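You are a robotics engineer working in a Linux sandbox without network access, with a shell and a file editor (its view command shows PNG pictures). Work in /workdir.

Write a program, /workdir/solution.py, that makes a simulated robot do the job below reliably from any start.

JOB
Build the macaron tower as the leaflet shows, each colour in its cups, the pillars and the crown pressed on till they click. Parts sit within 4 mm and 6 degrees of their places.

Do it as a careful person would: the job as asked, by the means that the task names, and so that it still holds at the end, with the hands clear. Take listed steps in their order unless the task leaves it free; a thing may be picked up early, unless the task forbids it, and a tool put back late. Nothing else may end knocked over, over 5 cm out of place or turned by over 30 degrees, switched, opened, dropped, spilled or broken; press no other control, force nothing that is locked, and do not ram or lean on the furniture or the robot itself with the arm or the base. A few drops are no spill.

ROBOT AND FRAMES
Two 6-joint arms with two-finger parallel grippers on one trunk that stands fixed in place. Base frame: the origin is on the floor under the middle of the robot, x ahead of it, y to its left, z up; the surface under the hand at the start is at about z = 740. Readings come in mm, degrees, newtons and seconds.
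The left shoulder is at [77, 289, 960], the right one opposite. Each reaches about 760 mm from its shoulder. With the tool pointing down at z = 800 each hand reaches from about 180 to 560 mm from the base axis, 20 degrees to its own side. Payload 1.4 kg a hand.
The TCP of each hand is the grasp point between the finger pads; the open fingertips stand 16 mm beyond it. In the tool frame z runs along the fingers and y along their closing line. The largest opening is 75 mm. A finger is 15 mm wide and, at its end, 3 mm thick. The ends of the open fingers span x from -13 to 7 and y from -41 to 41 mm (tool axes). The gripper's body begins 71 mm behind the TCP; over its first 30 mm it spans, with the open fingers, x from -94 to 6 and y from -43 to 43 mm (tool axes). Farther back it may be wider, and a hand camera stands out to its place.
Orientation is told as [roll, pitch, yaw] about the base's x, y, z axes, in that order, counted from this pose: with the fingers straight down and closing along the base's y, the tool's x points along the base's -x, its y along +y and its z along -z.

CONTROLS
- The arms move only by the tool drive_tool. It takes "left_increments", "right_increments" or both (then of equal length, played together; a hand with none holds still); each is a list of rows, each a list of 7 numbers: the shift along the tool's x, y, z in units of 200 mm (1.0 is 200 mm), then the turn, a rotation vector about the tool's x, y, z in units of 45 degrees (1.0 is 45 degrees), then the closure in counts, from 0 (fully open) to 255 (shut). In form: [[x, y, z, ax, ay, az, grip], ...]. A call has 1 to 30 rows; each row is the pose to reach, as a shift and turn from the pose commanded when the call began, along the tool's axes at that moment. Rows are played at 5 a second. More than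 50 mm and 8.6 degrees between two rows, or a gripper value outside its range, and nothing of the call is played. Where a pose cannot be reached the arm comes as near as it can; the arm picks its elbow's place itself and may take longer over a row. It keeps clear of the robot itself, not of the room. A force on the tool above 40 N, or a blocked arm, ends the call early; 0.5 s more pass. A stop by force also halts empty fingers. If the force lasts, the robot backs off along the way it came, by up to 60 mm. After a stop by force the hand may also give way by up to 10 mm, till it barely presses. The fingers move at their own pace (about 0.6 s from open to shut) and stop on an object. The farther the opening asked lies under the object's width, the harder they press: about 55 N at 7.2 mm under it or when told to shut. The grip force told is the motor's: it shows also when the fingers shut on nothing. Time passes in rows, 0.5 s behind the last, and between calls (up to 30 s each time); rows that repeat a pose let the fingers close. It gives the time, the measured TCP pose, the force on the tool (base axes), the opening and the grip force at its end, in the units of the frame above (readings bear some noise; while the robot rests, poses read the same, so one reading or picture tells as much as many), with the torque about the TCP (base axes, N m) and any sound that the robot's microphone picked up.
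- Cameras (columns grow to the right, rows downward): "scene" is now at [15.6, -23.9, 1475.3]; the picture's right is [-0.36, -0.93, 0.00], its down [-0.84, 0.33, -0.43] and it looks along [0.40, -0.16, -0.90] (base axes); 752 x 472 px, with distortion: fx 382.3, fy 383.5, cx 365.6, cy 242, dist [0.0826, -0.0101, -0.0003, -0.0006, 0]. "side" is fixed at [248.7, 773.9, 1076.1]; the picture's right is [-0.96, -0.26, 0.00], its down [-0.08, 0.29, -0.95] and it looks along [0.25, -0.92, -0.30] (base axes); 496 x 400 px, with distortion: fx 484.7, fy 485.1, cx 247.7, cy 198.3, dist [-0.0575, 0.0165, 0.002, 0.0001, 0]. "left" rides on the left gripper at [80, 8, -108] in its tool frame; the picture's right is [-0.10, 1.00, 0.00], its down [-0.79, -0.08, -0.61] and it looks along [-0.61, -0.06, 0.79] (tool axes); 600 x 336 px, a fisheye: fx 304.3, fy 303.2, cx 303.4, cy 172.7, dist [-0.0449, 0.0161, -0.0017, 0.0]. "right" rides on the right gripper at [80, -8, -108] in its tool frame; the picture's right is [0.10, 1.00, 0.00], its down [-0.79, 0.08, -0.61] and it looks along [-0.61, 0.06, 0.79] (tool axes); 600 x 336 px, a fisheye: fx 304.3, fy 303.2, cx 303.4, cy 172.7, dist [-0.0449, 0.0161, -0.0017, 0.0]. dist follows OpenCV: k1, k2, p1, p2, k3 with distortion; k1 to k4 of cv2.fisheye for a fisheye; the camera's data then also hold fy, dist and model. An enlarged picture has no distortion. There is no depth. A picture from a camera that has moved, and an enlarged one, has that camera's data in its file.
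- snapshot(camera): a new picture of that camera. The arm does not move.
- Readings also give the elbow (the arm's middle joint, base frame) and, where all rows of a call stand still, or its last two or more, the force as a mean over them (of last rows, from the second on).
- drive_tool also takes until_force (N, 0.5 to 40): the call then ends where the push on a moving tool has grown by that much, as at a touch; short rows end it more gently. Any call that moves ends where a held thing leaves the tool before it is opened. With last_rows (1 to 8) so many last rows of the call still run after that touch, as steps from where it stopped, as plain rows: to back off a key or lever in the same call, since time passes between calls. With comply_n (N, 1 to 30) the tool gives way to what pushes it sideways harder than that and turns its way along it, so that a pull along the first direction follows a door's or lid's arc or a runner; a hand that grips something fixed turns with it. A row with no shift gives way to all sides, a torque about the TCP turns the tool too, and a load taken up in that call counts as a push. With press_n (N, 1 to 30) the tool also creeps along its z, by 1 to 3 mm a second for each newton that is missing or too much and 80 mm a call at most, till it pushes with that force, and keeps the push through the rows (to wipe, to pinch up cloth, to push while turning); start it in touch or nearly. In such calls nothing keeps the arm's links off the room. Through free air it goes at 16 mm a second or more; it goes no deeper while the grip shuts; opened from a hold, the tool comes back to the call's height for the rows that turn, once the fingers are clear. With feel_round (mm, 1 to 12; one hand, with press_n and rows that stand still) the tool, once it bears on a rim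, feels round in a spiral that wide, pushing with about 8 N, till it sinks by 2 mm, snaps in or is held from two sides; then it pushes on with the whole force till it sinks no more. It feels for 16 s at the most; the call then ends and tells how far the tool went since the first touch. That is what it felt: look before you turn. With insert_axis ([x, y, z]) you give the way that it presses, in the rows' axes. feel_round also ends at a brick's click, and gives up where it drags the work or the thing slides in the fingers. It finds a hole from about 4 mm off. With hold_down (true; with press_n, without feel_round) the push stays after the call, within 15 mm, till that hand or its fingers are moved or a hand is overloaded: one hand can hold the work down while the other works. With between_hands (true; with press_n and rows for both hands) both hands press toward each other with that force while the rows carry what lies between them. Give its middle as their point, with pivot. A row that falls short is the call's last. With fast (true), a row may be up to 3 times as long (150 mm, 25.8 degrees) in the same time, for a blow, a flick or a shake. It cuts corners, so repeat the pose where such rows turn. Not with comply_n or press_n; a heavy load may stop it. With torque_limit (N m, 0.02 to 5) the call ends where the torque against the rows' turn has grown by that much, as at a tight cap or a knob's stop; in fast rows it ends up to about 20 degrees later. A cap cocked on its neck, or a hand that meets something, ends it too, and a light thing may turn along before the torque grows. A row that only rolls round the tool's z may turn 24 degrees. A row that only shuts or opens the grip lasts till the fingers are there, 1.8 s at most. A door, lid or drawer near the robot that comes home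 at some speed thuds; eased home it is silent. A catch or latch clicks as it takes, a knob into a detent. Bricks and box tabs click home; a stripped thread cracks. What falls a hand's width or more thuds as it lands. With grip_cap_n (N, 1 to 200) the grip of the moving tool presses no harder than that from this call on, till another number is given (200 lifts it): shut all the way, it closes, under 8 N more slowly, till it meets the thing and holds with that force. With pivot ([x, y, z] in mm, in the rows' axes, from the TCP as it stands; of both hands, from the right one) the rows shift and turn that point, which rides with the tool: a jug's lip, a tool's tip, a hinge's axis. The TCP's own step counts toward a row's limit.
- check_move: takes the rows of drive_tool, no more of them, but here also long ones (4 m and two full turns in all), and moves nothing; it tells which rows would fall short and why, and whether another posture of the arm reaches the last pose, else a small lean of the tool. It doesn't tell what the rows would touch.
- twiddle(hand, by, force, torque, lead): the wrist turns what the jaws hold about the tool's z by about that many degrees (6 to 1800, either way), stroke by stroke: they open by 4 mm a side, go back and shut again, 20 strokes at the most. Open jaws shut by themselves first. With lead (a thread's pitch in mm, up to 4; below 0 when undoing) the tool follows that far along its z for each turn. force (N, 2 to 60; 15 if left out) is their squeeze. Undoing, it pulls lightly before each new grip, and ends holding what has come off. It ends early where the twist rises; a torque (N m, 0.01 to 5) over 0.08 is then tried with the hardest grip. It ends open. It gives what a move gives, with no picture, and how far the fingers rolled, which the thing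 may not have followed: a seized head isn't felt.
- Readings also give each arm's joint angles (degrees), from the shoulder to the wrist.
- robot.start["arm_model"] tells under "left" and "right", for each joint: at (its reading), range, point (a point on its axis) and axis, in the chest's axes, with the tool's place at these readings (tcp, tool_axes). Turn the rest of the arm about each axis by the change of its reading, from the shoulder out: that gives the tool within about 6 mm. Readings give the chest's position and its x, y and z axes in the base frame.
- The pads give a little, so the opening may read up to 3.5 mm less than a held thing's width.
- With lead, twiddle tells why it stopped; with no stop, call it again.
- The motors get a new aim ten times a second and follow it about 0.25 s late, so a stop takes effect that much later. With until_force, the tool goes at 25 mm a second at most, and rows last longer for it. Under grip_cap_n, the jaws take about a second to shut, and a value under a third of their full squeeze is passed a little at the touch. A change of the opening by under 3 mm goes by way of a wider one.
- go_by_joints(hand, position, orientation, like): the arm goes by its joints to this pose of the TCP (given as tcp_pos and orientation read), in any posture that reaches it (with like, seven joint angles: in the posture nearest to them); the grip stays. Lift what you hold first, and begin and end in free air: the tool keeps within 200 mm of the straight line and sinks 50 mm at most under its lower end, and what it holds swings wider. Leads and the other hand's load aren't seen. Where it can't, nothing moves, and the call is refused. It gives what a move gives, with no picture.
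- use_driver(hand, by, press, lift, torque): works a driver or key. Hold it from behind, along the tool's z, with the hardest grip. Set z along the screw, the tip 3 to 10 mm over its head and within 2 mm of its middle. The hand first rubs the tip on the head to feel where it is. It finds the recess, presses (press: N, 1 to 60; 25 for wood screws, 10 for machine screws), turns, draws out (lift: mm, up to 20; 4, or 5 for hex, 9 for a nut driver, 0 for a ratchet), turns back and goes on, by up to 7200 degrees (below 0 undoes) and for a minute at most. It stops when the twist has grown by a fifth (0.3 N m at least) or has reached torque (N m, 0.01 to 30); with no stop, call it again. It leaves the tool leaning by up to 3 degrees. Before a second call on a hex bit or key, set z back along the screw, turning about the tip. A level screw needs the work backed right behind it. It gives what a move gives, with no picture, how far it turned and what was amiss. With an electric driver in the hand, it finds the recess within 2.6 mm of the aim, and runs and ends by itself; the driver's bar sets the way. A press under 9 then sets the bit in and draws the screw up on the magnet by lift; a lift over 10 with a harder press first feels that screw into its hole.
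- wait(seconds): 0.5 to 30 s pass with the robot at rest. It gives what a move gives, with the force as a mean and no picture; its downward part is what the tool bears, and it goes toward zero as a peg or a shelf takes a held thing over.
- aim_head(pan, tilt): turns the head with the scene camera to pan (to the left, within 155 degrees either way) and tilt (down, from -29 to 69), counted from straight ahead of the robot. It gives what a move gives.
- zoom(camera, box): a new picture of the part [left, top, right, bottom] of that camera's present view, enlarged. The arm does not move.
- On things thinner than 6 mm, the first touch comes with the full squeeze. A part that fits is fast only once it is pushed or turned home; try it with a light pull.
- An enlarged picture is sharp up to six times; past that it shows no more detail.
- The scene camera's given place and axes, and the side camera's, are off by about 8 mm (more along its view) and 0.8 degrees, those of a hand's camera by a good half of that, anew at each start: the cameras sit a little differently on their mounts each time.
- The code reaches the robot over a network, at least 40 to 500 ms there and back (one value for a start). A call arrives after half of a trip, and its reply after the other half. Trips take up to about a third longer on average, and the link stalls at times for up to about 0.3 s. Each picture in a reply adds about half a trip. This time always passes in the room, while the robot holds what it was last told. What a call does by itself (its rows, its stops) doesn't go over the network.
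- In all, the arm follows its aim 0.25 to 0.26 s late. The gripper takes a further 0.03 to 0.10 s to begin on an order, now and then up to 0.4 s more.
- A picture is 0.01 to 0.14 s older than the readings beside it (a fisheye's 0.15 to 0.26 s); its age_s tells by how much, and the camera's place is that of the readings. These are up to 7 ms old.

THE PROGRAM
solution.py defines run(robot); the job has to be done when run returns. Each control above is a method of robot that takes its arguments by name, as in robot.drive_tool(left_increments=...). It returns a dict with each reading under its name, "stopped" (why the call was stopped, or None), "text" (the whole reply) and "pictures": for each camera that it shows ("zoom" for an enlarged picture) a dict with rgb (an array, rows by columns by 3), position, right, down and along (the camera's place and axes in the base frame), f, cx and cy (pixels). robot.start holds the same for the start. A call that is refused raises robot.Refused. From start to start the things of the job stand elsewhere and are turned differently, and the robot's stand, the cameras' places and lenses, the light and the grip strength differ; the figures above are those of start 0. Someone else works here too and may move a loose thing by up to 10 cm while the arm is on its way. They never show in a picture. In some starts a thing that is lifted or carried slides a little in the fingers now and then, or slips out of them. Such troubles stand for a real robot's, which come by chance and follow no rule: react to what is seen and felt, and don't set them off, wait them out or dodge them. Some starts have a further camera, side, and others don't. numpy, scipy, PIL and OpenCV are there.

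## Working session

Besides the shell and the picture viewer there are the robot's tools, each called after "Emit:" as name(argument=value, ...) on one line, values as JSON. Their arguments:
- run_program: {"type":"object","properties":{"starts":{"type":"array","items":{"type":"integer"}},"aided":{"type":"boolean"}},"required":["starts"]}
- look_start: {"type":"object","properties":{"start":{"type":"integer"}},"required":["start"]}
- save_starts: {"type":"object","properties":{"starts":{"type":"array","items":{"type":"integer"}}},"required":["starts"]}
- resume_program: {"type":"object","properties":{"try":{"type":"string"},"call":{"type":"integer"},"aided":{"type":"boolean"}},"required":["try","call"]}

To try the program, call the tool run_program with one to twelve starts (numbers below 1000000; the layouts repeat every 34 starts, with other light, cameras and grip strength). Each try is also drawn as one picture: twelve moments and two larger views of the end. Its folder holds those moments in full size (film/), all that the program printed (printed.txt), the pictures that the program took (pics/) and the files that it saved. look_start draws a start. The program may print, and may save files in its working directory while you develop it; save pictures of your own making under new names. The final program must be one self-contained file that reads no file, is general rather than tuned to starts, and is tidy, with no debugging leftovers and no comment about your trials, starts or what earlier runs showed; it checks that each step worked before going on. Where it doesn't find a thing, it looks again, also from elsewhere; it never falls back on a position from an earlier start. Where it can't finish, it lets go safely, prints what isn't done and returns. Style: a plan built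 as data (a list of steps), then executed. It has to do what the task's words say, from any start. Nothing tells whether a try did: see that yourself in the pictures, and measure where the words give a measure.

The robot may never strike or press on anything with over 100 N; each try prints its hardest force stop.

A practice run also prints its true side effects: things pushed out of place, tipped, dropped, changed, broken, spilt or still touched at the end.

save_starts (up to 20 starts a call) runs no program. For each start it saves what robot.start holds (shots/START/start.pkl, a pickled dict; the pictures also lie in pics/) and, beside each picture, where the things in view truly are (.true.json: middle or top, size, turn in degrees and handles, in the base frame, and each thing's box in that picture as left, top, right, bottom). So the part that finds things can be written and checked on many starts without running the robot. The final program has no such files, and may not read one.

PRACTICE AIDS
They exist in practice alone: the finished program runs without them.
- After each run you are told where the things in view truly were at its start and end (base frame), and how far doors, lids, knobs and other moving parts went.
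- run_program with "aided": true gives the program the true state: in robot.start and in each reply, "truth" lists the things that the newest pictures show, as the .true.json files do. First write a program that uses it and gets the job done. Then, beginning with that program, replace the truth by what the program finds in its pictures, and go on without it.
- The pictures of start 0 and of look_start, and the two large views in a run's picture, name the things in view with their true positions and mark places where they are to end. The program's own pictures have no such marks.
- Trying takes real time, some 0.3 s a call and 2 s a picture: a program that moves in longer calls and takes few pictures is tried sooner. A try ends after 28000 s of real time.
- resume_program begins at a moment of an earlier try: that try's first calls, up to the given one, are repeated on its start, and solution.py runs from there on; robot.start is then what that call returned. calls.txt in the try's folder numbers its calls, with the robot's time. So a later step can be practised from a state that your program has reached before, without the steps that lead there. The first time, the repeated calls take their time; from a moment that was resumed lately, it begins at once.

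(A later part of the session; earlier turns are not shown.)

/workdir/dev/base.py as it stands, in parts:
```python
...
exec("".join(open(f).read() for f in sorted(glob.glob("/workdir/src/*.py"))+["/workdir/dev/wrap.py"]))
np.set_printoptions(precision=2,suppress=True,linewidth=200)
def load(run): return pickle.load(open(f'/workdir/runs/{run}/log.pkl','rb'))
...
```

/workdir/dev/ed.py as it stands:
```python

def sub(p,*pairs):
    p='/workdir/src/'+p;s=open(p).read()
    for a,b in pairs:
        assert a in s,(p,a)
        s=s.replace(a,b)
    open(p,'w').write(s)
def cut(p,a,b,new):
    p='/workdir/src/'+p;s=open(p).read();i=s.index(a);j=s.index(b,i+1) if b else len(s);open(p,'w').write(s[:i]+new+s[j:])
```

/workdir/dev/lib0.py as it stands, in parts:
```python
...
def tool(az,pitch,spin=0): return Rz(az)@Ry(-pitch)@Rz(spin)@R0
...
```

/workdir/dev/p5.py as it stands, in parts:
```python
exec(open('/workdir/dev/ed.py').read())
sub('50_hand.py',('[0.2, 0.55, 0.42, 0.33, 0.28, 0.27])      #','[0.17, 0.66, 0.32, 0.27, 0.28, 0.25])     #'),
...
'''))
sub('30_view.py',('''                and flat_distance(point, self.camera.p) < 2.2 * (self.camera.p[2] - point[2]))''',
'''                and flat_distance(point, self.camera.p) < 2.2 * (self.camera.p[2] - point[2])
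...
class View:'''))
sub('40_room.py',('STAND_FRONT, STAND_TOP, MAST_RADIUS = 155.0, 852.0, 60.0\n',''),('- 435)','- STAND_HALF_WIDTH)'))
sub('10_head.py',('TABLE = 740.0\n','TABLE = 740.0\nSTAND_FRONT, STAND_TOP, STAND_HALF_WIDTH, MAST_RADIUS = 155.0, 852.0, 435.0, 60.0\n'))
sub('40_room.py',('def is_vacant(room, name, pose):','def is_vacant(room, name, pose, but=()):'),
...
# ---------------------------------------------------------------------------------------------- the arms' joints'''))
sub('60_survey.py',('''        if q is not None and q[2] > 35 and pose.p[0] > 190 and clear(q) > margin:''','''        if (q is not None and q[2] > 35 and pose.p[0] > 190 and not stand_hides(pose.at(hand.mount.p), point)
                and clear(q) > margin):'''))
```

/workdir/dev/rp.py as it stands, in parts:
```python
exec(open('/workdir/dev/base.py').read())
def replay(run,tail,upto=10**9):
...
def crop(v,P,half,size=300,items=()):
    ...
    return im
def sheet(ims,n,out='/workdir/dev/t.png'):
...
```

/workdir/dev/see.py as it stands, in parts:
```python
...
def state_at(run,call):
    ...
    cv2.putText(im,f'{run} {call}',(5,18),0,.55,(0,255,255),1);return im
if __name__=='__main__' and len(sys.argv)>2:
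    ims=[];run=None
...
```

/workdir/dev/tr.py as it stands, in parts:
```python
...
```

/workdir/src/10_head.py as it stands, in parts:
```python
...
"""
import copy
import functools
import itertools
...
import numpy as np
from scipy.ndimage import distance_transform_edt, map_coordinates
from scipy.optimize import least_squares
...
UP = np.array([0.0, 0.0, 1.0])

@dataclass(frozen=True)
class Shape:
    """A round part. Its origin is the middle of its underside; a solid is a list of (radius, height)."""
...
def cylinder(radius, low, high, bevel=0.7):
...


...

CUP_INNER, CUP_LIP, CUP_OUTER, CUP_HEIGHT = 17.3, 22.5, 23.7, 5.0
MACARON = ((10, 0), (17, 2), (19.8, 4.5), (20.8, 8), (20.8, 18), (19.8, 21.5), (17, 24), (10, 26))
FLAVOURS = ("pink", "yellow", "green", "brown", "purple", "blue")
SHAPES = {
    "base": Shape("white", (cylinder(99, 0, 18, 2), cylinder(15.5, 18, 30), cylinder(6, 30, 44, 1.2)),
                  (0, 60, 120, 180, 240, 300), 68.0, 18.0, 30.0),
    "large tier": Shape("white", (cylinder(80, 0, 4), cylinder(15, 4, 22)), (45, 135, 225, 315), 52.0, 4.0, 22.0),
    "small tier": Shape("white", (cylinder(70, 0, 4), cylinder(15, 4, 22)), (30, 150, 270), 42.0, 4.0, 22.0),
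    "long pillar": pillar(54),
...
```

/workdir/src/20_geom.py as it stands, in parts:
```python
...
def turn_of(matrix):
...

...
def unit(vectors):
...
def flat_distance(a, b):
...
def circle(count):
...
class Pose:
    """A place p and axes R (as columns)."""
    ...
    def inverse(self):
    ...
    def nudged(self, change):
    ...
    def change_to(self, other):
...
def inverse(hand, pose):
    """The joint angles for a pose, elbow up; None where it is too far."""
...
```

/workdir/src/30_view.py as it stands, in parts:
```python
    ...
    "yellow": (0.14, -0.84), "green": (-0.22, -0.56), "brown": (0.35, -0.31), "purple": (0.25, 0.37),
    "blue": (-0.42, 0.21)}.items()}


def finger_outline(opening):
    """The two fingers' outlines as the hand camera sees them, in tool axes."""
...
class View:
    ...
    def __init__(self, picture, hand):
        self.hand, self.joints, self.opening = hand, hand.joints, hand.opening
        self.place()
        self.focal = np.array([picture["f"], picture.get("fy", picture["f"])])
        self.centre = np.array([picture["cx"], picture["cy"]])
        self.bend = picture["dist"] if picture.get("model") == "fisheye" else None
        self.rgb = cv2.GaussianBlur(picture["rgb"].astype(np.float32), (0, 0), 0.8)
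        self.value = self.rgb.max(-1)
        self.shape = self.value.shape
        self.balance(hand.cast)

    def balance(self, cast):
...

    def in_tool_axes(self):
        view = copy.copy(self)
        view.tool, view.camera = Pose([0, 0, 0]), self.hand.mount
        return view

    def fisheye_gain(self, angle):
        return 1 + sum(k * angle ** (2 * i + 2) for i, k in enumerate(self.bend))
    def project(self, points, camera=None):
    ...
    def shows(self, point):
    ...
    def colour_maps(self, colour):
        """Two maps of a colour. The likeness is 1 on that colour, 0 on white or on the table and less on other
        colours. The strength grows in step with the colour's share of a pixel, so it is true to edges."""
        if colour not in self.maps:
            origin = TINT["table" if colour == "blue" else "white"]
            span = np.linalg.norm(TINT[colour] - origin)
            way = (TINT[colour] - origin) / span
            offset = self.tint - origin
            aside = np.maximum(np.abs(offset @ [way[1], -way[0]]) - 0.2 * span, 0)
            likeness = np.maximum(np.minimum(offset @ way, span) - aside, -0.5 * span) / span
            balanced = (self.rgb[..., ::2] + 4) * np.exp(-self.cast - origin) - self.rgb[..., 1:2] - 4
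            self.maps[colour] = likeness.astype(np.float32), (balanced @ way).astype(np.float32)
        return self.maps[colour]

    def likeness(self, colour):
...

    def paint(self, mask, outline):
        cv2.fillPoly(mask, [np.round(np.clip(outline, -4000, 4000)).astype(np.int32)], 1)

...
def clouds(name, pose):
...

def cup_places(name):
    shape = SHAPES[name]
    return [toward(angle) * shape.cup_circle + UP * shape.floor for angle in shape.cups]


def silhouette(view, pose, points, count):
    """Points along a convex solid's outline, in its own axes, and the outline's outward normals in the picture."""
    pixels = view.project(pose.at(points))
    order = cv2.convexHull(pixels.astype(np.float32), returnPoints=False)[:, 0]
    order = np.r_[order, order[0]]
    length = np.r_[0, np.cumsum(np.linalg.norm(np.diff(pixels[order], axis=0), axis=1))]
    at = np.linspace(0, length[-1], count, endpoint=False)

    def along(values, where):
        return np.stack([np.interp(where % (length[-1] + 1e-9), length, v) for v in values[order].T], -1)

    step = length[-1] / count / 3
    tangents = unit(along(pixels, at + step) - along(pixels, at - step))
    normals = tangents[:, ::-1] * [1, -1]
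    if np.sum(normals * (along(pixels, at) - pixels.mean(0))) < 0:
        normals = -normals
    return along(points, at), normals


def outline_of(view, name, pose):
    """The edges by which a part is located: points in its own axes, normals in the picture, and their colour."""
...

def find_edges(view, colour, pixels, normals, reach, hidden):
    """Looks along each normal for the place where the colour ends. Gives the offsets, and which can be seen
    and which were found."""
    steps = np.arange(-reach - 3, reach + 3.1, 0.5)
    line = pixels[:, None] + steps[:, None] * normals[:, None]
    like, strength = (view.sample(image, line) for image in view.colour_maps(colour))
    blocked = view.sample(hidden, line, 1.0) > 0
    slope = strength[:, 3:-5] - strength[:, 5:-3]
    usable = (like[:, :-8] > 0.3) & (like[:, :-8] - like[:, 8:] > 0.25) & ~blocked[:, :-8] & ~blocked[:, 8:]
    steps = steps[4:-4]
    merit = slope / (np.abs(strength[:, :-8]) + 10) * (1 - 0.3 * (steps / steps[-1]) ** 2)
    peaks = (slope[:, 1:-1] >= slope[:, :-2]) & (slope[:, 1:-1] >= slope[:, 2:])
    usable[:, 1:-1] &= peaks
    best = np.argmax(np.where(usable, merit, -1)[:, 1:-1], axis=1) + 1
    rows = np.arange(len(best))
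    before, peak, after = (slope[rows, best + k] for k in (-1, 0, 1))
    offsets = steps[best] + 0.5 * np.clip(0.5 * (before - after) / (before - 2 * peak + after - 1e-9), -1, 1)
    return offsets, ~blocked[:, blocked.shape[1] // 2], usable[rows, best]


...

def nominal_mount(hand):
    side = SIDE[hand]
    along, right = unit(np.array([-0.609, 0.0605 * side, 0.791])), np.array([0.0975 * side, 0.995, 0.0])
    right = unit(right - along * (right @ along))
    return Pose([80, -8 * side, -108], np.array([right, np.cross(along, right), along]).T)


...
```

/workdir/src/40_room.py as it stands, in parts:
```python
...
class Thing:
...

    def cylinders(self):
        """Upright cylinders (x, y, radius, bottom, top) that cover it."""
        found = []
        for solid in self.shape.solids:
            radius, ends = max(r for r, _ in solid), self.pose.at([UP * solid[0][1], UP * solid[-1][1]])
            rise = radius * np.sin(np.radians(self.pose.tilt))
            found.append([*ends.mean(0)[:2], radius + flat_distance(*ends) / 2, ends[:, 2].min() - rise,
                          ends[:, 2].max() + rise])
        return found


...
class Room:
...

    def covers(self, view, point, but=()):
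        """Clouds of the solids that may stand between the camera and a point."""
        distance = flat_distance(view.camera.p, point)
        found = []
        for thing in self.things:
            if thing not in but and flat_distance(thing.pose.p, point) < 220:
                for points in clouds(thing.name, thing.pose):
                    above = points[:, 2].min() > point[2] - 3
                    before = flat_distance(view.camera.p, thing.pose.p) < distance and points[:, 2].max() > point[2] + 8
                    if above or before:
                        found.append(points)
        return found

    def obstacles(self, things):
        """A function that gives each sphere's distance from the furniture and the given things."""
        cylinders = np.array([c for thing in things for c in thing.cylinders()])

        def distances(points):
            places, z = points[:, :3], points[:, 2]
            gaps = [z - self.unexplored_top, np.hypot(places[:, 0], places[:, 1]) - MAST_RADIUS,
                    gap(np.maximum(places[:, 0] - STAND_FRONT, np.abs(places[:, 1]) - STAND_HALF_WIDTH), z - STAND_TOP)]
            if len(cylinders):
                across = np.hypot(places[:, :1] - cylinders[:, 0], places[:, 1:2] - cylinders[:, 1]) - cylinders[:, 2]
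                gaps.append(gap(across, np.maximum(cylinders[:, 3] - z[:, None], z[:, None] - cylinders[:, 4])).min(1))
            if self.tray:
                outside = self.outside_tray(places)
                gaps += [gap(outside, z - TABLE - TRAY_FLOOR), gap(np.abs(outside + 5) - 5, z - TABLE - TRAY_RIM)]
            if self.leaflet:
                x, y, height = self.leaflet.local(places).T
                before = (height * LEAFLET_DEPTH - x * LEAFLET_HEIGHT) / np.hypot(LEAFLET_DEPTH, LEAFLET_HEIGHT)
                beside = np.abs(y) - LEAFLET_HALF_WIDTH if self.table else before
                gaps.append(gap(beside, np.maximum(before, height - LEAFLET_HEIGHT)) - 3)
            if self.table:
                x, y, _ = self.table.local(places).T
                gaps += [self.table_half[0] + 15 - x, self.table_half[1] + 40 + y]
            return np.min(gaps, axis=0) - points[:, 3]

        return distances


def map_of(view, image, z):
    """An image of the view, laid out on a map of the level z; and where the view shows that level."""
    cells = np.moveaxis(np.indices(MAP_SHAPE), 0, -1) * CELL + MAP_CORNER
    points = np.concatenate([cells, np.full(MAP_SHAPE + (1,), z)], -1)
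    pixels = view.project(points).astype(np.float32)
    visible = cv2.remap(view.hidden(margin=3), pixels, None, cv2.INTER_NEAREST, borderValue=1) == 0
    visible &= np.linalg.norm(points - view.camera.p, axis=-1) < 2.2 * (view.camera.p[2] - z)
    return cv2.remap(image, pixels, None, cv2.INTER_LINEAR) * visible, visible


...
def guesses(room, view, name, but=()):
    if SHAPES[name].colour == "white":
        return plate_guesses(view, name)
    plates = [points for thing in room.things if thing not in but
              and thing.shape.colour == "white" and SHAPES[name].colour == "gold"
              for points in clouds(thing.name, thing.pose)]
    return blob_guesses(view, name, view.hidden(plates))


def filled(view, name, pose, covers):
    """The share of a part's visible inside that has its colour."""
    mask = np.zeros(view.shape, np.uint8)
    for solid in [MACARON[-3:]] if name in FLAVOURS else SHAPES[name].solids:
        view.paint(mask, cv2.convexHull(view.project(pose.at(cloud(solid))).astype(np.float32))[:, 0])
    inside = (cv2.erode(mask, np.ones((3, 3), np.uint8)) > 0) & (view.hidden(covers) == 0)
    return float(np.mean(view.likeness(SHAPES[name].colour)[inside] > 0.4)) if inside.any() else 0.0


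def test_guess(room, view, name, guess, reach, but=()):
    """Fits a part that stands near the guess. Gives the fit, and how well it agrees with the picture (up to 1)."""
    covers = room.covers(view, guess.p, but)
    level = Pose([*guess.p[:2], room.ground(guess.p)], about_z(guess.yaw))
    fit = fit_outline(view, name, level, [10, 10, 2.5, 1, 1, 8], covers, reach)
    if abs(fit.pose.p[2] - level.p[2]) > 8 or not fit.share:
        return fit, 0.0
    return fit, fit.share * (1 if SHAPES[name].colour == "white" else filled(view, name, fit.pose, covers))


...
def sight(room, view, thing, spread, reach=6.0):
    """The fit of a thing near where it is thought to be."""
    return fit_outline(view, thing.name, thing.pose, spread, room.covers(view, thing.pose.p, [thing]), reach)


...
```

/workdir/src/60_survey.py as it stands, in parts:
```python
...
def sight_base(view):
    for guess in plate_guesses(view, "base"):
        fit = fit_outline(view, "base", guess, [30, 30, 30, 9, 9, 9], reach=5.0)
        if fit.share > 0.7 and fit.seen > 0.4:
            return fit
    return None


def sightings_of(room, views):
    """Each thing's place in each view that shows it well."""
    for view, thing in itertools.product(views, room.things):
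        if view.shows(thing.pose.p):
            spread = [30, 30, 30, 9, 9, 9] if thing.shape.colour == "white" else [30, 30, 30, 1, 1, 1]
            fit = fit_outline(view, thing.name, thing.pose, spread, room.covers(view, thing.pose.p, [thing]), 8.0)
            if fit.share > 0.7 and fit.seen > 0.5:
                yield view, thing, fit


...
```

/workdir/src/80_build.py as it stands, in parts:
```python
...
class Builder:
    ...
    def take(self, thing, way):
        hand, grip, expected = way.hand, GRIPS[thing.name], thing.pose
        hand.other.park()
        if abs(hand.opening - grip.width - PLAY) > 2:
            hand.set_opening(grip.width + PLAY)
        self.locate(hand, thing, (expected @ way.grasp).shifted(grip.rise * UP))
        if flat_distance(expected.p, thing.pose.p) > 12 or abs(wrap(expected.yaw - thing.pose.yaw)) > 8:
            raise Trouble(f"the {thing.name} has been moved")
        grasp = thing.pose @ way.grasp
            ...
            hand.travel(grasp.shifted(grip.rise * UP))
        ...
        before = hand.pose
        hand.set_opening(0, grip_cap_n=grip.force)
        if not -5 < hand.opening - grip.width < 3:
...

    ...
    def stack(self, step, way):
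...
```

```bash
cd /workdir && mkdir -p bak && cp -r src bak/src_1 && cat > dev/p6.py <<'EOF'
exec(open('/workdir/dev/ed.py').read())
sub('10_head.py',
 ('CUP_INNER, CUP_LIP, CUP_OUTER, CUP_HEIGHT = 17.3, 22.5, 23.7, 5.0\n','CUP_INNER, CUP_LIP, CUP_OUTER, CUP_HEIGHT = 17.3, 22.5, 23.7, 5.0\nRING = cylinder(CUP_OUTER, 0, CUP_HEIGHT)\n'))
sub('30_view.py',
 ('''    def in_tool_axes(self):
        view = copy.copy(self)
        view.tool, view.camera = Pose([0, 0, 0]), self.hand.mount
        return view

''',''),
 ('''TINT["table" if colour == "blue" else "white"]''','''TINT["table" if colour in ("blue", "white") else "white"]'''),
 ('''        self.shape = self.value.shape
''','''        self.shape = self.value.shape
        self.hand_mask = self.mask_hand()
'''),
 ('''"blue": (-0.42, 0.21)}.items()}
''','''"blue": (-0.42, 0.21)}.items()}
GOLDEN = {"gold", "yellow", "brown"}
'''))
cut('30_view.py','    def paint(self','def cup_places','''    def mask_hand(self):
        mask = np.zeros(self.shape, np.uint8)
        for side, outline in zip((1, -1), finger_outline(self.opening)):
            root = np.array([(-48, 0, -45), (-60, 0, -60), (7, 0, -60), (7, 30, -60), (7, 27, -46)])
            root = (root + [0, self.opening / 2, 0]) * [1, side, 1]
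            self.paint(mask, [self.project(self.tool.at(np.vstack([outline, root])))])
        palm = [(7, y, -56) for y in np.linspace(-62, 62, 9)] + [(30, y, -100) for y in np.linspace(62, -62, 9)]
        self.paint(mask, [self.project(self.tool.at(palm))])
        mask[self.value < 10] = 1
        return mask

    def paint(self, mask, borders, margin=1.5):
        """Marks the area between the borders, and a margin round it."""
        borders = [np.round(np.clip(border, -4000, 4000)).astype(np.int32) for border in borders]
        cv2.fillPoly(mask, borders, 1)
        if margin:
            cv2.polylines(mask, borders, True, 1, 2 * int(round(margin * self.focal[0] / 160)))

    def hidden(self, pieces=()):
        """Where the hand or the given pieces block the view."""
        mask = self.hand_mask.copy()
        for piece in pieces:
            self.paint(mask, piece.borders(self))
        return mask


# ---------------------------------------------------------------------------------------------- outlines

@functools.lru_cache(maxsize=None)
def cloud(solid):
    ring = circle(96 if solid[0][0] > 50 else 48)
    return np.vstack([ring * radius + UP * z for radius, z in solid])


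class Piece:
    """One solid of a part, or the ring of one of its cups."""

    def __init__(self, colour, solid, pose):
        self.colour, self.solid, self.pose = colour, solid, pose
        self.points, self.radius, self.drawn = pose.at(cloud(solid)), max(r for r, _ in solid), None

    def moved(self, motion):
        return Piece(self.colour, self.solid, motion @ self.pose)

    def hole(self, view):
        """The edge of what shows through a ring, and the ring's outward directions there."""
        eye, ways = self.pose.local(view.camera.p), circle(32)
        steep = ways @ eye - CUP_INNER > eye[2] * (CUP_LIP - CUP_INNER) / CUP_HEIGHT
        return self.pose.at(np.where(steep[:, None], ways * CUP_LIP + UP * CUP_HEIGHT, ways * CUP_INNER)), ways

    def borders(self, view):
        if self.drawn is None:
            self.drawn = [cv2.convexHull(view.project(self.points).astype(np.float32))[:, 0]]
            if self.solid is RING:
                self.drawn.append(view.project(self.hole(view)[0]))
        return self.drawn

    def edges(self, view):
        """Points along its edges, and the edges' outward normals in the picture."""
        count = 36 if self.solid is RING else 96 if self.radius > 50 else 72 if self.solid is MACARON else 48
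        points, normals = silhouette(view, self.points, count)
        if self.solid is not RING:
            return points, normals
        inner, ways = self.hole(view)
        tangents = unit(view.project(inner + np.cross(UP, ways) @ self.pose.R.T) - view.project(inner))
        return np.vstack([points, inner]), np.vstack([normals, tangents[:, ::-1] * [1, -1]])

    def spoils(self, other, view):
        """Whether it hides another piece's edges where they overlap in a view, or looks too like it."""
        if self.colour == other.colour or {self.colour, other.colour} <= GOLDEN:
            return True
        near = flat_distance(view.camera.p, self.pose.p) - self.radius
        far = flat_distance(view.camera.p, other.pose.p) + other.radius
        return near < far - 2 and self.points[:, 2].max() > other.points[:, 2].min() + 6


def pieces_of(name, pose):
    shape = SHAPES[name]
    pieces = [Piece("gold" if solid[0][0] < 10 else shape.colour, solid, pose) for solid in shape.solids]
    if shape.colour == "white":
        pieces += [Piece("gold", RING, pose @ Pose(middle)) for middle in cup_places(name)]
    return pieces


''')
cut('30_view.py','def silhouette','def find_edges','''def silhouette(view, points, count):
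    """Points along the outline of a convex cloud, and the outline's outward normals in the picture."""
    pixels = view.project(points)
    order = cv2.convexHull(pixels.astype(np.float32), returnPoints=False)[:, 0]
    order = np.r_[order, order[0]]
    length = np.r_[0, np.cumsum(np.linalg.norm(np.diff(pixels[order], axis=0), axis=1))]
    at = np.linspace(0, length[-1], count, endpoint=False)

    def along(values, where):
        return np.stack([np.interp(where % (length[-1] + 1e-9), length, v) for v in values[order].T], -1)

    step = length[-1] / count / 3
    tangents = unit(along(pixels, at + step) - along(pixels, at - step))
    normals = tangents[:, ::-1] * [1, -1]
    if np.sum(normals * (along(pixels, at) - pixels.mean(0))) < 0:
        normals = -normals
    return along(points, at), normals


''')
cut('30_view.py','@dataclass\nclass Fit','def nominal_mount','''def trace_edges(view, pieces, others, reach):
    """For each point on the pieces' edges: the point, its normal, how far off the picture has that edge, whether
    it ought to show, whether it does, and whether it is a ring's."""
    found = []
    for piece in pieces:
        if piece.colour != "white" or piece.radius > 50:
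            points, normals = piece.edges(view)
            hidden = view.hidden(other for other in pieces + others if other is not piece and other.spoils(piece, view))
            offsets, visible, shown = find_edges(view, piece.colour, view.project(points), normals, reach, hidden)
            keep = shown | (piece.colour != "white")
            found.append([v[keep] for v in (points, normals, offsets, visible, shown,
                                            np.full(len(points), piece.solid is RING))])
    return [np.concatenate(values) for values in zip(*found)]


@dataclass
class Fit:
    pose: Pose
    share: float = 0.0            # of the visible outline, the part where an edge lies
    seen: float = 0.0             # of the whole outline, the part that is visible
    count: int = 0                # of the points where an edge lies
    information: np.ndarray = None

    @property
    def good(self):
        return self.share > 0.6 and self.count > 14


def fit_outline(view, pieces, guess, spread, others=(), reach=5.0, axes=np.eye(3)):
    """Moves pieces that stand at a guessed pose onto the picture's edges. spread says how far the place (3) and
    the turn (3) may lie from the guess, along the given axes; the other pieces stay where they are."""
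    scale, pose, fit = view.scale(guess.p), guess, Fit(guess)
    noise = 0.5 + 0.25 * scale
    root = block_diag(axes, axes, 1) / np.maximum(np.r_[spread, 0.4], 1e-3)
    prior = root @ root.T
    for span in (reach, reach, reach / 2, 1.5, 1.2):
        moved = [piece.moved(pose @ guess.inverse()) for piece in pieces]
        points, normals, offsets, visible, shown, ring = trace_edges(view, moved, list(others), max(2.0, span * scale))
        if shown.sum() < 10:
            return Fit(guess, 0.0, float(visible.mean()))
        points, normals, offsets = points[shown], normals[shown], offsets[shown]
        pixels, local = view.project(points), pose.local(points)
        slopes = np.stack([np.sum((view.project(pose.nudged(0.01 * way).at(local)) - pixels) * normals, 1) / 0.01
                           for way in np.eye(6)] + [ring[shown]], -1)
        pull = prior @ np.r_[pose.change_to(guess), 0]
        change = np.zeros(7)
        for width in (4, 2, 1, 1, 1):
            weights = 1 / (1 + ((offsets - slopes @ change) / (width * noise)) ** 2) / (2 * noise) ** 2
            information = slopes.T @ (slopes * weights[:, None])
            change = np.linalg.solve(information + prior, slopes.T @ (weights * offsets) + pull)
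        pose = pose.nudged(change)
        count = int(np.sum(np.abs(offsets - slopes @ change) < 1.6 * noise))
        information = information[:6, :6] - np.outer(information[6, :6], information[6, :6]) / (information + prior)[6, 6]
        fit = Fit(pose, count / max(visible.sum(), count, 1), float(visible.mean()), count, information)
    return fit


def fit_part(view, name, guess, spread, others=(), reach=5.0, axes=np.eye(3)):
    return fit_outline(view, pieces_of(name, guess), guess, spread, others, reach, axes)


''')
sub('10_head.py',('import copy\n',''),('from scipy.ndimage','from scipy.linalg import block_diag\nfrom scipy.ndimage'))
cut('40_room.py','    def covers(self','    def obstacles','''    def around(self, point, but=()):
        """The pieces of the things that stand near a point."""
        return [piece for thing in self.things if thing not in but and flat_distance(thing.pose.p, point) < 220
                for piece in thing.pieces()]

''')
sub('40_room.py',
 ('    def cylinders(self):','    def pieces(self):\n        return pieces_of(self.name, self.pose)\n\n    def cylinders(self):'),
 ('view.hidden(margin=3)','cv2.dilate(view.hand_mask, np.ones((7, 7), np.uint8))'),
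 ('''    plates = [points for thing in room.things if thing not in but
              and thing.shape.colour == "white" and SHAPES[name].colour == "gold"
              for points in clouds(thing.name, thing.pose)]
''','''    plates = [piece for thing in room.things if thing not in but
              and thing.shape.colour == "white" and SHAPES[name].colour == "gold" for piece in thing.pieces()]
'''),
 ('room.covers(view, guess.p, but)','room.around(guess.p, but)'),
 ('fit_outline(view, name, level','fit_part(view, name, level'),
 ('fit_outline(view, thing.name, thing.pose, spread, room.covers(view, thing.pose.p, [thing]), reach)','fit_part(view, thing.name, thing.pose, spread, room.around(thing.pose.p, [thing]), reach)'),
 ('covers = room','others = room'),('8], covers, reach','8], others, reach'),('fit.pose, covers))','fit.pose, others))'))
cut('40_room.py','def filled','def test_guess','''def filled(view, name, pose, others):
    """The share of a part's visible inside that has its colour."""
    pieces = [Piece(name, MACARON[-3:], pose)] if name in FLAVOURS else pieces_of(name, pose)
    mask = np.zeros(view.shape, np.uint8)
    for piece in pieces:
        view.paint(mask, piece.borders(view), 0)
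    hidden = view.hidden(other for other in others if other.solid is not RING and other.spoils(pieces[0], view))
    inside = (cv2.erode(mask, np.ones((3, 3), np.uint8)) > 0) & (hidden == 0)
    return float(np.mean(view.likeness(SHAPES[name].colour)[inside] > 0.4)) if inside.any() else 0.0


''')
sub('60_survey.py',('fit_outline(view, "base"','fit_part(view, "base"'),
 ('fit_outline(view, thing.name, thing.pose, spread, room.covers(view, thing.pose.p, [thing]), 8.0)','sight(room, view, thing, spread, 8.0)'))
EOF
python3 dev/p6.py && python3 - <<'EOF'
import re
p='/workdir/dev/base.py';s=open(p).read()
s=s.replace("np.set_printoptions(precision=2,suppress","def outline_of(view,n,p):\n    P=pieces_of(n,p);pts,N,o,vis,sh,r=trace_edges(view,P,[],2.0);return p.local(pts[vis|sh]),N[vis|sh]\nnp.set_printoptions(precision=2,suppress")
open(p,'w').write(s)
EOF
cat > dev/c1.py <<'EOF'
exec(open('/workdir/dev/see.py').read().split("if __name__")[0])
# rim and pin offsets (mm) after a fit of the rings alone
R={}
for run in ('017_start0','017_start31','017_start14'):
    V=pickle.load(open(f'/workdir/runs/{run}/views.pkl','rb'))
    for c in [c for c in V if c>46][::2]:
        b,v,e=state_at(run,c)
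        for t in b.room.things:
            if t.shape.colour=='white' and v.shows(t.pose.p) and v.scale(t.pose.p)>1.1:
                O=b.room.around(t.pose.p,[t]);P=t.pieces()
                f=fit_outline(v,[p for p in P if p.solid is RING],t.pose,[5,5,5,1,1,4],O)
                if f.share>.75 and f.count>130:
                    for k,p in enumerate(pieces_of(t.name,f.pose)[:3]):
                        if p.solid is RING or k==1: continue
                        pts,N,o,vis,sh,_=trace_edges(v,[p],O+[x for x in pieces_of(t.name,f.pose) if x.solid is not p.solid],6)
                        for x,n,oo in zip(pts[sh],N[sh],o[sh]):
                            l=f.pose.local(x);rad=f.pose.R@unit(l*[1,1,0]);g=(v.project(x+rad)-v.project(x))@n
                            if g>.5: R.setdefault((t.name,k,int(round(l[2]/4)*4)),[]).append(oo/g)
for k in sorted(R): print(k,len(R[k]),np.percentile(R[k],[25,50,75]))
EOF
python3 dev/c1.py
```

```text
('base', 0, 0) 122 [-1.61 -1.37 -1.04]
('base', 0, 4) 3 [-0.59 -0.51 -0.02]
('base', 0, 8) 2 [0.06 0.09 0.13]
('base', 0, 12) 6 [-0.21 -0.12  0.05]
('base', 0, 16) 321 [-0.1   0.08  0.25]
('base', 0, 20) 27 [0.13 0.28 0.47]
('base', 2, 28) 87 [-0.84 -0.72 -0.61]
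('base', 2, 32) 119 [-0.89 -0.72 -0.59]
('base', 2, 36) 46 [-0.74 -0.6  -0.48]
('base', 2, 40) 42 [-0.64 -0.5  -0.38]
('base', 2, 44) 179 [-0.6  -0.44 -0.32]
('large tier', 0, 4) 48 [-0.06  0.    0.09]
```

```bash
cd /workdir && cat > dev/p7.py <<'EOF'
exec(open('/workdir/dev/ed.py').read())
sub('10_head.py',('''Shape("white", (cylinder(99, 0, 18, 2), cylinder(15.5, 18, 30), cylinder(6, 30, 44, 1.2)),''','''Shape("white", (((97.6, 0),) + cylinder(99, 2, 18, 2), cylinder(15.5, 18, 30), cylinder(5.6, 30, 44, 1.2)),'''))
EOF
python3 dev/p7.py; cat > dev/c2.py <<'EOF'
exec(open('/workdir/dev/see.py').read().split("if __name__")[0])
for run in ('017_start31',):
    V=pickle.load(open(f'/workdir/runs/{run}/views.pkl','rb'))
    for c in [c for c in V if 46<c<222]:
        b,v,e=state_at(run,c);room=b.room
        deck=max((t for t in room.things if t.built and t.shape.colour=='white'),key=lambda t:t.pose.p[2])
        if flat_distance(v.tool.p,deck.pose.p)>110: continue
        parts=[deck]+[t for t in room.things if t.built and t.shape.colour=='gold']
        t0=time.time();f=fit_outline(v,[p for t in parts for p in t.pieces()],deck.pose,[4,4,2,.3,.3,3],room.around(deck.pose.p,parts),4.0)
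        sd=np.sqrt(np.diag(np.linalg.inv(f.information+np.diag(1/np.array([4,4,2,.3,.3,3])**2)))) if f.count else 0
        h=v.hand;s=''
        if h.load:
            g=fit_part(v,h.load.name,h.load.pose,[1.5,.4,1.5,.5,2,1],room.around(h.load.pose.p,[h.load]),3.0,v.tool.R)
            s='| %s %s %.2f %d'%(h.load.name,h.hold.change_to(v.tool.inverse()@g.pose)[[0,2,4]].round(1),g.share,g.count)
        else:
            t=min(room.things,key=lambda t:np.linalg.norm(t.pose.p-v.tool.p+50*UP));g=sight(room,v,t,[3,3,1,1,1,3],4.)
            s='| %s %s %.2f %d fill %.2f'%(t.name,t.pose.change_to(g.pose)[:3].round(1),g.share,g.count,filled(v,t.name,g.pose,room.around(t.pose.p,[t])))
        print(c,h.name[0],deck.name[:5],f.pose.p.round(1),'%.1f'%f.pose.yaw,'%.2f %d'%(f.share,f.count),np.round(sd,1)[[0,1,2,5]] if f.count else '',s)
EOF
python3 dev/c2.py
```

```text
59 r base [ 283.4 -245.2  742. ] -60.5 1.00 329 [0.1 0.1 0.3 0.1] | pink [0. 0. 0.] 0.00 0
64 r base [ 283.3 -245.8  742.4] -60.6 0.98 337 [0.1 0.1 0.3 0.1] | pink [-0.8 -0.6 -0.1] 1.00 72 fill 1.00
72 r base [ 280.4 -244.9  742.5] -61.1 0.94 181 [0.4 0.3 0.4 0.3] | yellow [ 0.  0. -0.] 0.00 0
78 r base [ 280.1 -244.   742.4] -60.9 0.89 136 [0.4 0.4 0.6 0.3] | yellow [-5.9 -0.9 -0.9] 0.94 29 fill 1.00
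86 r base [ 283.3 -244.2  742.6] -60.7 0.94 170 [0.2 0.2 0.4 0.2] | pink [-1.3 -1.8 -0.3] 1.00 45
91 r base [ 282.8 -244.1  742.8] -60.5 0.95 156 [0.2 0.2 0.4 0.2] | pink [-1.  -0.7  0.2] 0.99 71 fill 1.00
101 l base [ 279.1 -245.9  743. ] -60.9 0.94 238 [0.2 0.1 0.3 0.1] | yellow [-0.  0. -0.] 0.00 0
106 l base [ 280.8 -245.6  744.1] -60.5 0.89 212 [0.2 0.1 0.3 0.2] | yellow [-0.5 -0.8 -0.1] 0.67 16 fill 1.00
109 l base [ 279.5 -244.3  742.8] -60.8 0.90 274 [0.2 0.3 0.4 0.2] | yellow [-1.9  0.6 -0.2] 0.93 27 fill 1.00
119 r base [ 283.7 -245.9  741.8] -60.7 0.77 72 [0.3 0.3 0.8 0.3] | pink [-1.  -1.3 -0.4] 1.00 42
124 r base [ 283.6 -245.1  741.5] -60.8 0.87 118 [0.4 0.2 0.5 0.5] | pink [-0.4 -0.2 -1.1] 0.97 70 fill 1.00
146 r base [ 283.5 -245.1  741.4] -60.5 0.87 129 [0.2 0.2 0.5 0.2] | yellow [-0.8 -1.1 -0.1] 0.93 28
151 r base [ 283.  -244.3  741.3] -60.4 0.77 126 [0.2 0.3 0.5 0.3] | yellow [0. 0. 0.] 0.00 0 fill 0.98
160 r base [ 283.3 -245.4  742.1] -60.8 0.83 93 [0.3 0.2 0.6 0.4] | long pillar [-1.5 -0.5  0.2] 0.83 30
168 r base [ 282.7 -245.4  742.3] -60.5 0.80 111 [0.3 0.2 0.4 0.3] | long pillar [-0.6  0.4  0.1] 0.96 47 fill 0.97
180 r base [ 283.3 -245.3  742. ] -60.5 0.00 0  | large tier [-0.9 -0.3  1.1] 0.94 171
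190 r large [ 283.1 -245.   825.2] 119.5 0.95 145 [0.2 0.2 0.4 0.2] | large tier [-1.5 -0.5  0.5] 0.94 146 fill 0.81
200 r large [ 283.8 -245.5  825.6] -60.8 0.96 115 [0.2 0.2 0.5 0.2] | green [-1.   0.3  1.2] 0.84 37
206 r large [ 282.6 -245.2  825.4] -56.0 0.97 114 [0.2 0.2 0.5 0.3] | green [-1.6  2.9 -0.2] 0.81 58 fill 1.00
215 r large [ 283.1 -245.3  825.5] -56.1 0.85 68 [0.3 0.3 0.5 0.3] | brown [-0.4 -1.2 -0.1] 0.74 20
221 r large [ 282.4 -244.2  825.4] -55.8 0.88 71 [0.3 0.2 0.5 0.3] | brown [-2.3 -0.7 -0.2] 0.62 15 fill 1.00
```

```bash
cd /workdir && cat >> dev/see.py <<'EOF'
EOF
cat > dev/c3.py <<'EOF'
exec(open('/workdir/dev/see.py').read().split("if __name__")[0])
def zoomed(run,c,size=370,half=45):
    b,v,e=state_at(run,c);room=b.room;h=v.hand
    t=h.load or min(room.things,key=lambda t:np.linalg.norm(t.pose.p-v.tool.p+50*UP))
    P=t.pose.at(UP*13);im=crop(v,P,half,size);u=v.project(P);k=half*v.scale(P);f=size/(2*k)
    pts,N,o,vis,sh,_=trace_edges(v,t.pieces(),room.around(t.pose.p,[t]),3*v.scale(P))
    for p,n,oo,a,s in zip(v.project(pts),N,o,vis,sh):
        w=(p-u)*f+size/2;cv2.circle(im,tuple(w.astype(int)),1,(0,0,255) if a else (128,128,128),-1)
        if s: cv2.circle(im,tuple((w+n*oo*f).astype(int)),2,(0,255,0),-1)
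    cv2.putText(im,f'{run[-7:]} {c}',(5,18),0,.55,(0,255,255),1);return im
if __name__=='__main__':
    ims=[]
    for a in sys.argv[1:]:
        if '_' in a: run=a
        else: ims.append(zoomed(run,int(a)))
    sheet(ims,min(4,len(ims)))
EOF
python3 dev/c3.py 017_start31 59 72 101 146 78 106 151 221 215 160 017_start0 68 73
```

```text
(no output)
```

View /workdir/dev/t.png

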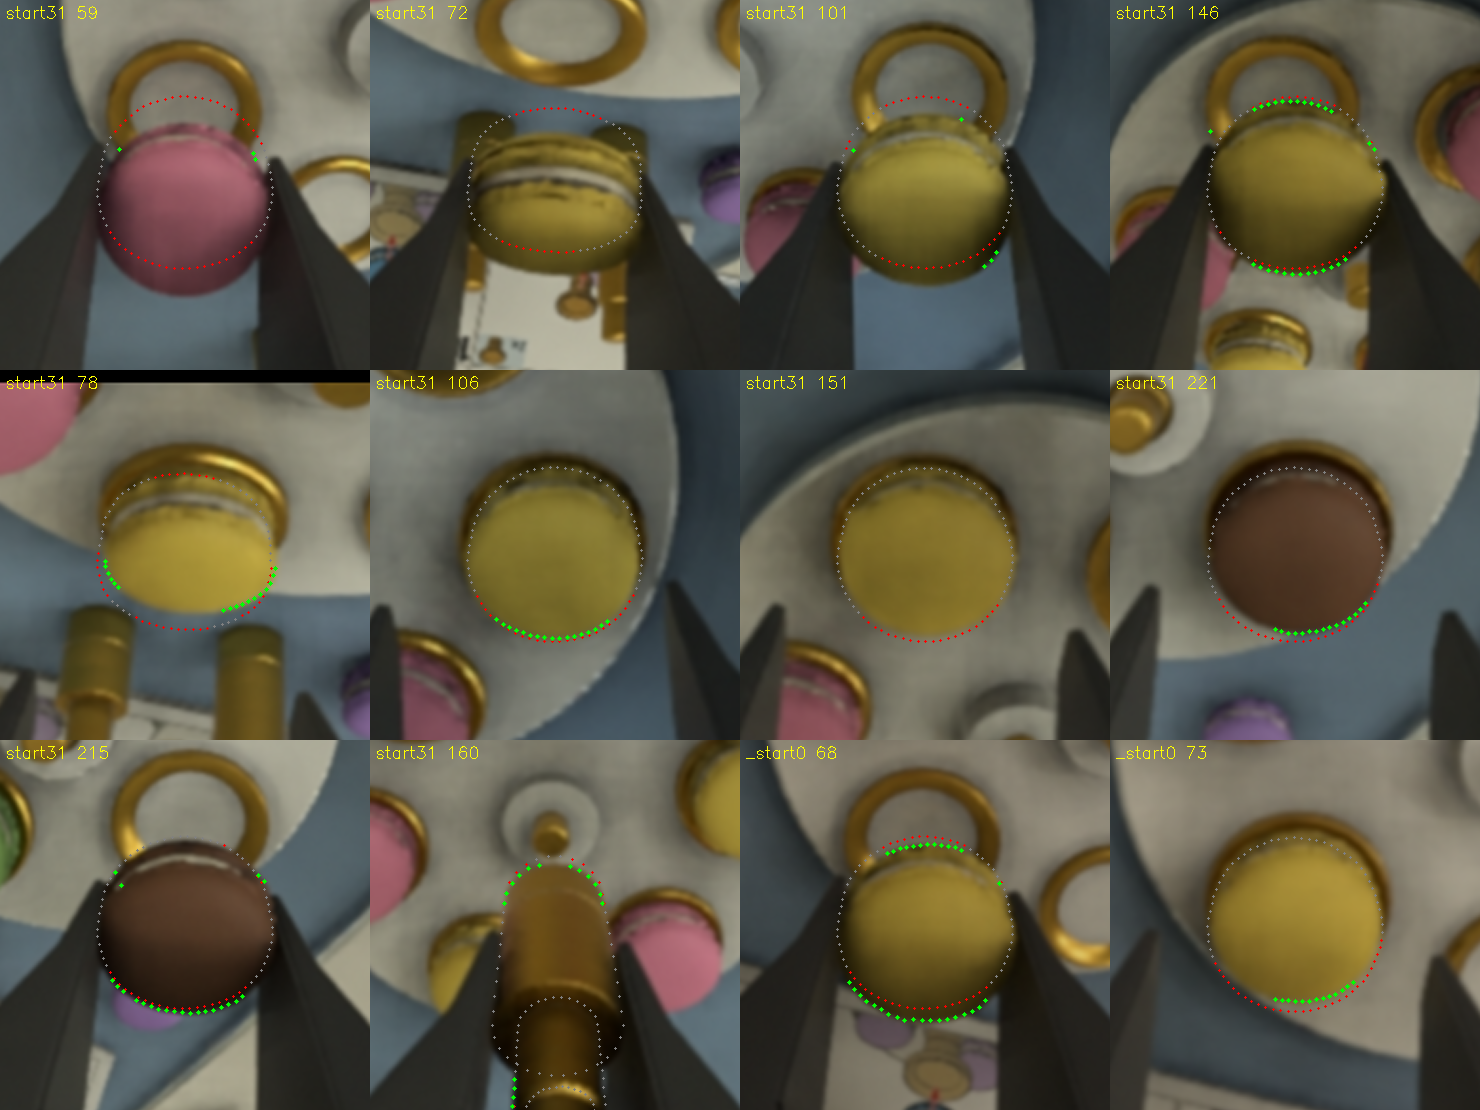

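```bash
cd /workdir && sed -n 1,52p runs/017_start31/notes.txt | cut -c1-130 | grep -v "settled\|tower\|VERD"; python3 dev/tr.py 017_start31 pink 46 66
```

```text
[47] STEP 0 ('fill', 'pink', 'base', 0) t 86.9
[47]  take pink [179.2 -75.  742. ] right lean 0 cost 3.6 -> [ 314.5 -304.9  758.2]
[51]   located pink [-1.3  1.2  0.1  0. ]
[55]   touch [ 0.  -0.8 -0.2 -0.   0.   0.1] F [-1.3  0.   1. ]
[57]   held w 40.6 off [0.  0.  0.2]
[59]   load [-7.   0.4 -3.4  0.3 -8.5  0.7]
[61]   touch [ 0.5 -0.   0.5  0.1  0.2  0. ] F [ 0.3 -0.1  2.4]
[64]   located pink [-0.8 -0.7 -0.1 -0.2]
[64] STEP 1 ('fill', 'yellow', 'base', 60) t 138.0
[64]  take yellow [351.9 230.3 740.4] right lean 30 cost 7.4 -> [ 351.4 -246.4  760.2]
[66]   MOVED yellow [592.9 217.1 739. ] [602.5 221.5 739. ]
[66]   located yellow [-1.4  2.   2.7  0.4]
[68]   touch [ 0.7  1.   1.   0.2 -0.1  0. ] F [ 0.3 -0.5  0.4]
[70]   held w 39.3 off [-0.6 -1.1 -1. ]
[72]   MOVED green [424.  -41.7 743.7] [429.4 -36.2 740.9]
[72]   load [-4.8  0.2 -3.  -0.1 -0.5  0.8]
[75]   touch [ 1.3  0.1  1.1  0.1 -0.1  0.1] F [-2.  -0.5  6.8]
[78]   located yellow [-10.3  -3.1   1.9   0.1]
[78] STEP 2 ('fill', 'pink', 'base', 120) t 164.9
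[78]  take pink [277.  -17.2 743.8] right lean 0 cost 0.9 -> [ 315.1 -185.5  759.9]
[80]   located pink [ 0.6  2.9  1.4 -0.1]
[82]   touch [ 0.6  0.1  0.5  0.1 -0.1 -0.1] F [0.5 0.2 0.6]
[84]   held w 40.0 off [-0.2 -0.3 -0.5]
[86]   load [-1.4  0.1 -1.6  0.  -0.  -0. ]
[88]   touch [-0.5 -0.2 -0.5 -0.1  0.  -0. ] F [0.1 0.1 1.2]
[91]   located pink [-1.  -0.8  0.3  0.1]
[91] STEP 3 ('fill', 'yellow', 'base', 180) t 186.6
[91]  take yellow [503.2 230.5 739.7] left lean 0 cost 5.0 -> [ 249.4 -184.8  760.9]
[95]   MOVED yellow [602.5 221.5 739. ] [595.5 212.8 735.6]
[95]   located yellow [ 0.5 -3.7 -1.1  0. ]
[97]   touch [0.8 0.1 1.  0.  0.1 0.1] F [0.  0.3 1.2]
[99]   held w 39.8 off [-0.7 -0.  -1. ]
[101]   load [-3.7 -0.1 -2.6 -0.1 -2.8  0.2]
[103]   touch [-0.5 -0.3  1.4  0.2 -0.1 -0.2] F [-0.4 -1.1  2.7]
46 t 83.5 ('pink d', [187, -77, 755], 77.0, 12) ('pink d', [385, 45, 757], -90.0, 0) ('pink d', [285, -20, 757], -159.0, 0)
59 t 130.7 ('pink d', [323, -307, 809], 74.0, 9)
64 t 138.0 ('pink d', [322, -306, 771], 76.0, 0)
```

```bash
cd /workdir && cat > dev/c4.py <<'EOF'
exec(open('/workdir/dev/see.py').read().split("if __name__")[0])
np.set_printoptions(precision=1)
for run in ('017_start31','017_start0'):
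    V=pickle.load(open(f'/workdir/runs/{run}/views.pkl','rb'));L=load(run);C=sorted(V)
    for i,e in enumerate(L):
        if 'grip_cap_n' in e.get('k',{}):
            c0=max(c for c in C if c<i);c1=min(c for c in C if c>i)
            b0,v0,_=state_at(run,c0);b,v,_=state_at(run,c1);h=v.hand
            if not h.load: continue
            def at(k): h.readings.update(L[k]['r']);return h.pose
            before,after,up=at(i-1),at(i),at(i+1);t=h.load
            g=fit_part(v,t.name,t.pose,[6,.4,6,.5,1,1],b.room.around(t.pose.p,[t]),8.0,v.tool.R)
            d=h.hold.change_to(v.tool.inverse()@g.pose)[:3];ray=unit(h.hold.at(UP*13)-h.mount.p);perp=np.array([ray[2],0,-ray[0]])
            f0=fit_part(v0,t.name,before@h.hold,[8,8,8,.5,.5,1],[],5.);d0=before.R.T@(f0.pose.p-(before@h.hold).p)
            print(run[-2:],i,h.name[0],t.name[:6].ljust(6),'lean %2.0f'%(180-before.tilt),'close moved',before.local(after.p),'perp %.1f'%-(before.local(after.p)@perp),'| load perp %.1f along %.1f'%(d@perp,d@ray),'| free hover fit along %.1f'%(d0@ray),'tilt err',turn_of(before.R.T@v0.tool.R))
EOF
python3 dev/c4.py
```

```text
31 56 r pink   lean  0 close moved [ 0.6 -0.6  0.8] perp -0.9 | load perp -6.4 along -1.7 | free hover fit along -0.1 tilt err [  -4.4   15.9 -149.6]
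31 69 r yellow lean 30 close moved [2.9 0.1 3.7] perp -4.4 | load perp -5.6 along -0.8 | free hover fit along -1.3 tilt err [0.  0.1 0.2]
31 83 r pink   lean  0 close moved [0.7 0.4 1.1] perp -1.1 | load perp -2.1 along -1.3 | free hover fit along -1.0 tilt err [ 0.1  0.3 -0.3]
31 98 l yellow lean  0 close moved [2.6 1.2 3.6] perp -4.2 | load perp -4.1 along -1.1 | free hover fit along 0.9 tilt err [ 0.3 -0.1 -0.1]
31 116 r pink   lean  1 close moved [-1.4  0.3  0.2] perp 1.0 | load perp -1.5 along -0.9 | free hover fit along -0.5 tilt err [-0.4 -0.7 -0.2]
31 130 l yellow lean 20 close moved [ 0.2  0.7 -0.1] perp -0.1 | load perp -1.0 along -0.1 | free hover fit along 0.8 tilt err [0.3 0.  0. ]
31 143 r yellow lean  0 close moved [-0.1 -0.   0.7] perp -0.3 | load perp -1.2 along -0.8 | free hover fit along -0.5 tilt err [-0.3 -0.   0.4]
31 157 r long p lean  0 close moved [ 0.3 -0.1  0.6] perp -0.5 | load perp -1.7 along 0.4 | free hover fit along 0.4 tilt err [-0.1  0.2  0.1]
31 177 r large  lean  0 close moved [0.2 0.1 0.1] perp -0.2 | load perp -0.9 along 0.2 | free hover fit along 0.0 tilt err [-0.1  0.4 -0.9]
31 197 r green  lean  1 close moved [-0.3 -0.7  0. ] perp 0.2 | load perp -0.8 along 1.7 | free hover fit along -3.0 tilt err [-0.7 -0.8  0.2]
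31 212 r brown  lean  0 close moved [-0.2  3.4 -1.2] perp 0.9 | load perp -0.6 along -3.1 | free hover fit along -1.2 tilt err [-0.4 -0.3 -0.1]
31 233 r brown  lean 39 close moved [2.3 0.9 2.5] perp -3.2 | load perp -4.1 along -0.3 | free hover fit along -1.1 tilt err [-0.3  1.2  0.4]
31 249 r brown  lean  0 close moved [-0.   0.5  0.1] perp -0.0 | load perp -1.4 along -0.3 | free hover fit along 0.8 tilt err [ 0.4 -0.4 -0.3]
t0 52 r pink   lean  0 close moved [ 1.7 -0.3  2.5] perp -2.8 | load perp -3.6 along -0.3 | free hover fit along -1.9 tilt err [0.4 0.1 0.3]
t0 65 r yellow lean  0 close moved [0.5 0.2 2.2] perp -1.6 | load perp -2.5 along -3.9 | free hover fit along -1.8 tilt err [ 0.3 -0.4  0.3]
t0 87 l yellow lean 50 close moved [ 0.8 -0.   1. ] perp -1.2 | load perp 0.0 along 3.6 | free hover fit along 0.7 tilt err [1.7 1.6 0.3]
t0 100 r yellow lean  0 close moved [ 0.8 -0.   1.8] perp -1.7 | load perp -2.4 along 1.2 | free hover fit along 0.0 tilt err [-0.4 -0.1  0.4]
t0 122 r pink   lean 20 close moved [1.8 0.1 3.2] perp -3.2 | load perp -3.8 along -3.2 | free hover fit along -1.8 tilt err [-0.   0.2 -0.1]
t0 136 l yellow lean 20 close moved [ 1.1 -0.6  2.6] perp -2.4 | load perp -2.2 along 1.4 | free hover fit along 2.0 tilt err [-0.  -0.  -0.1]
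```

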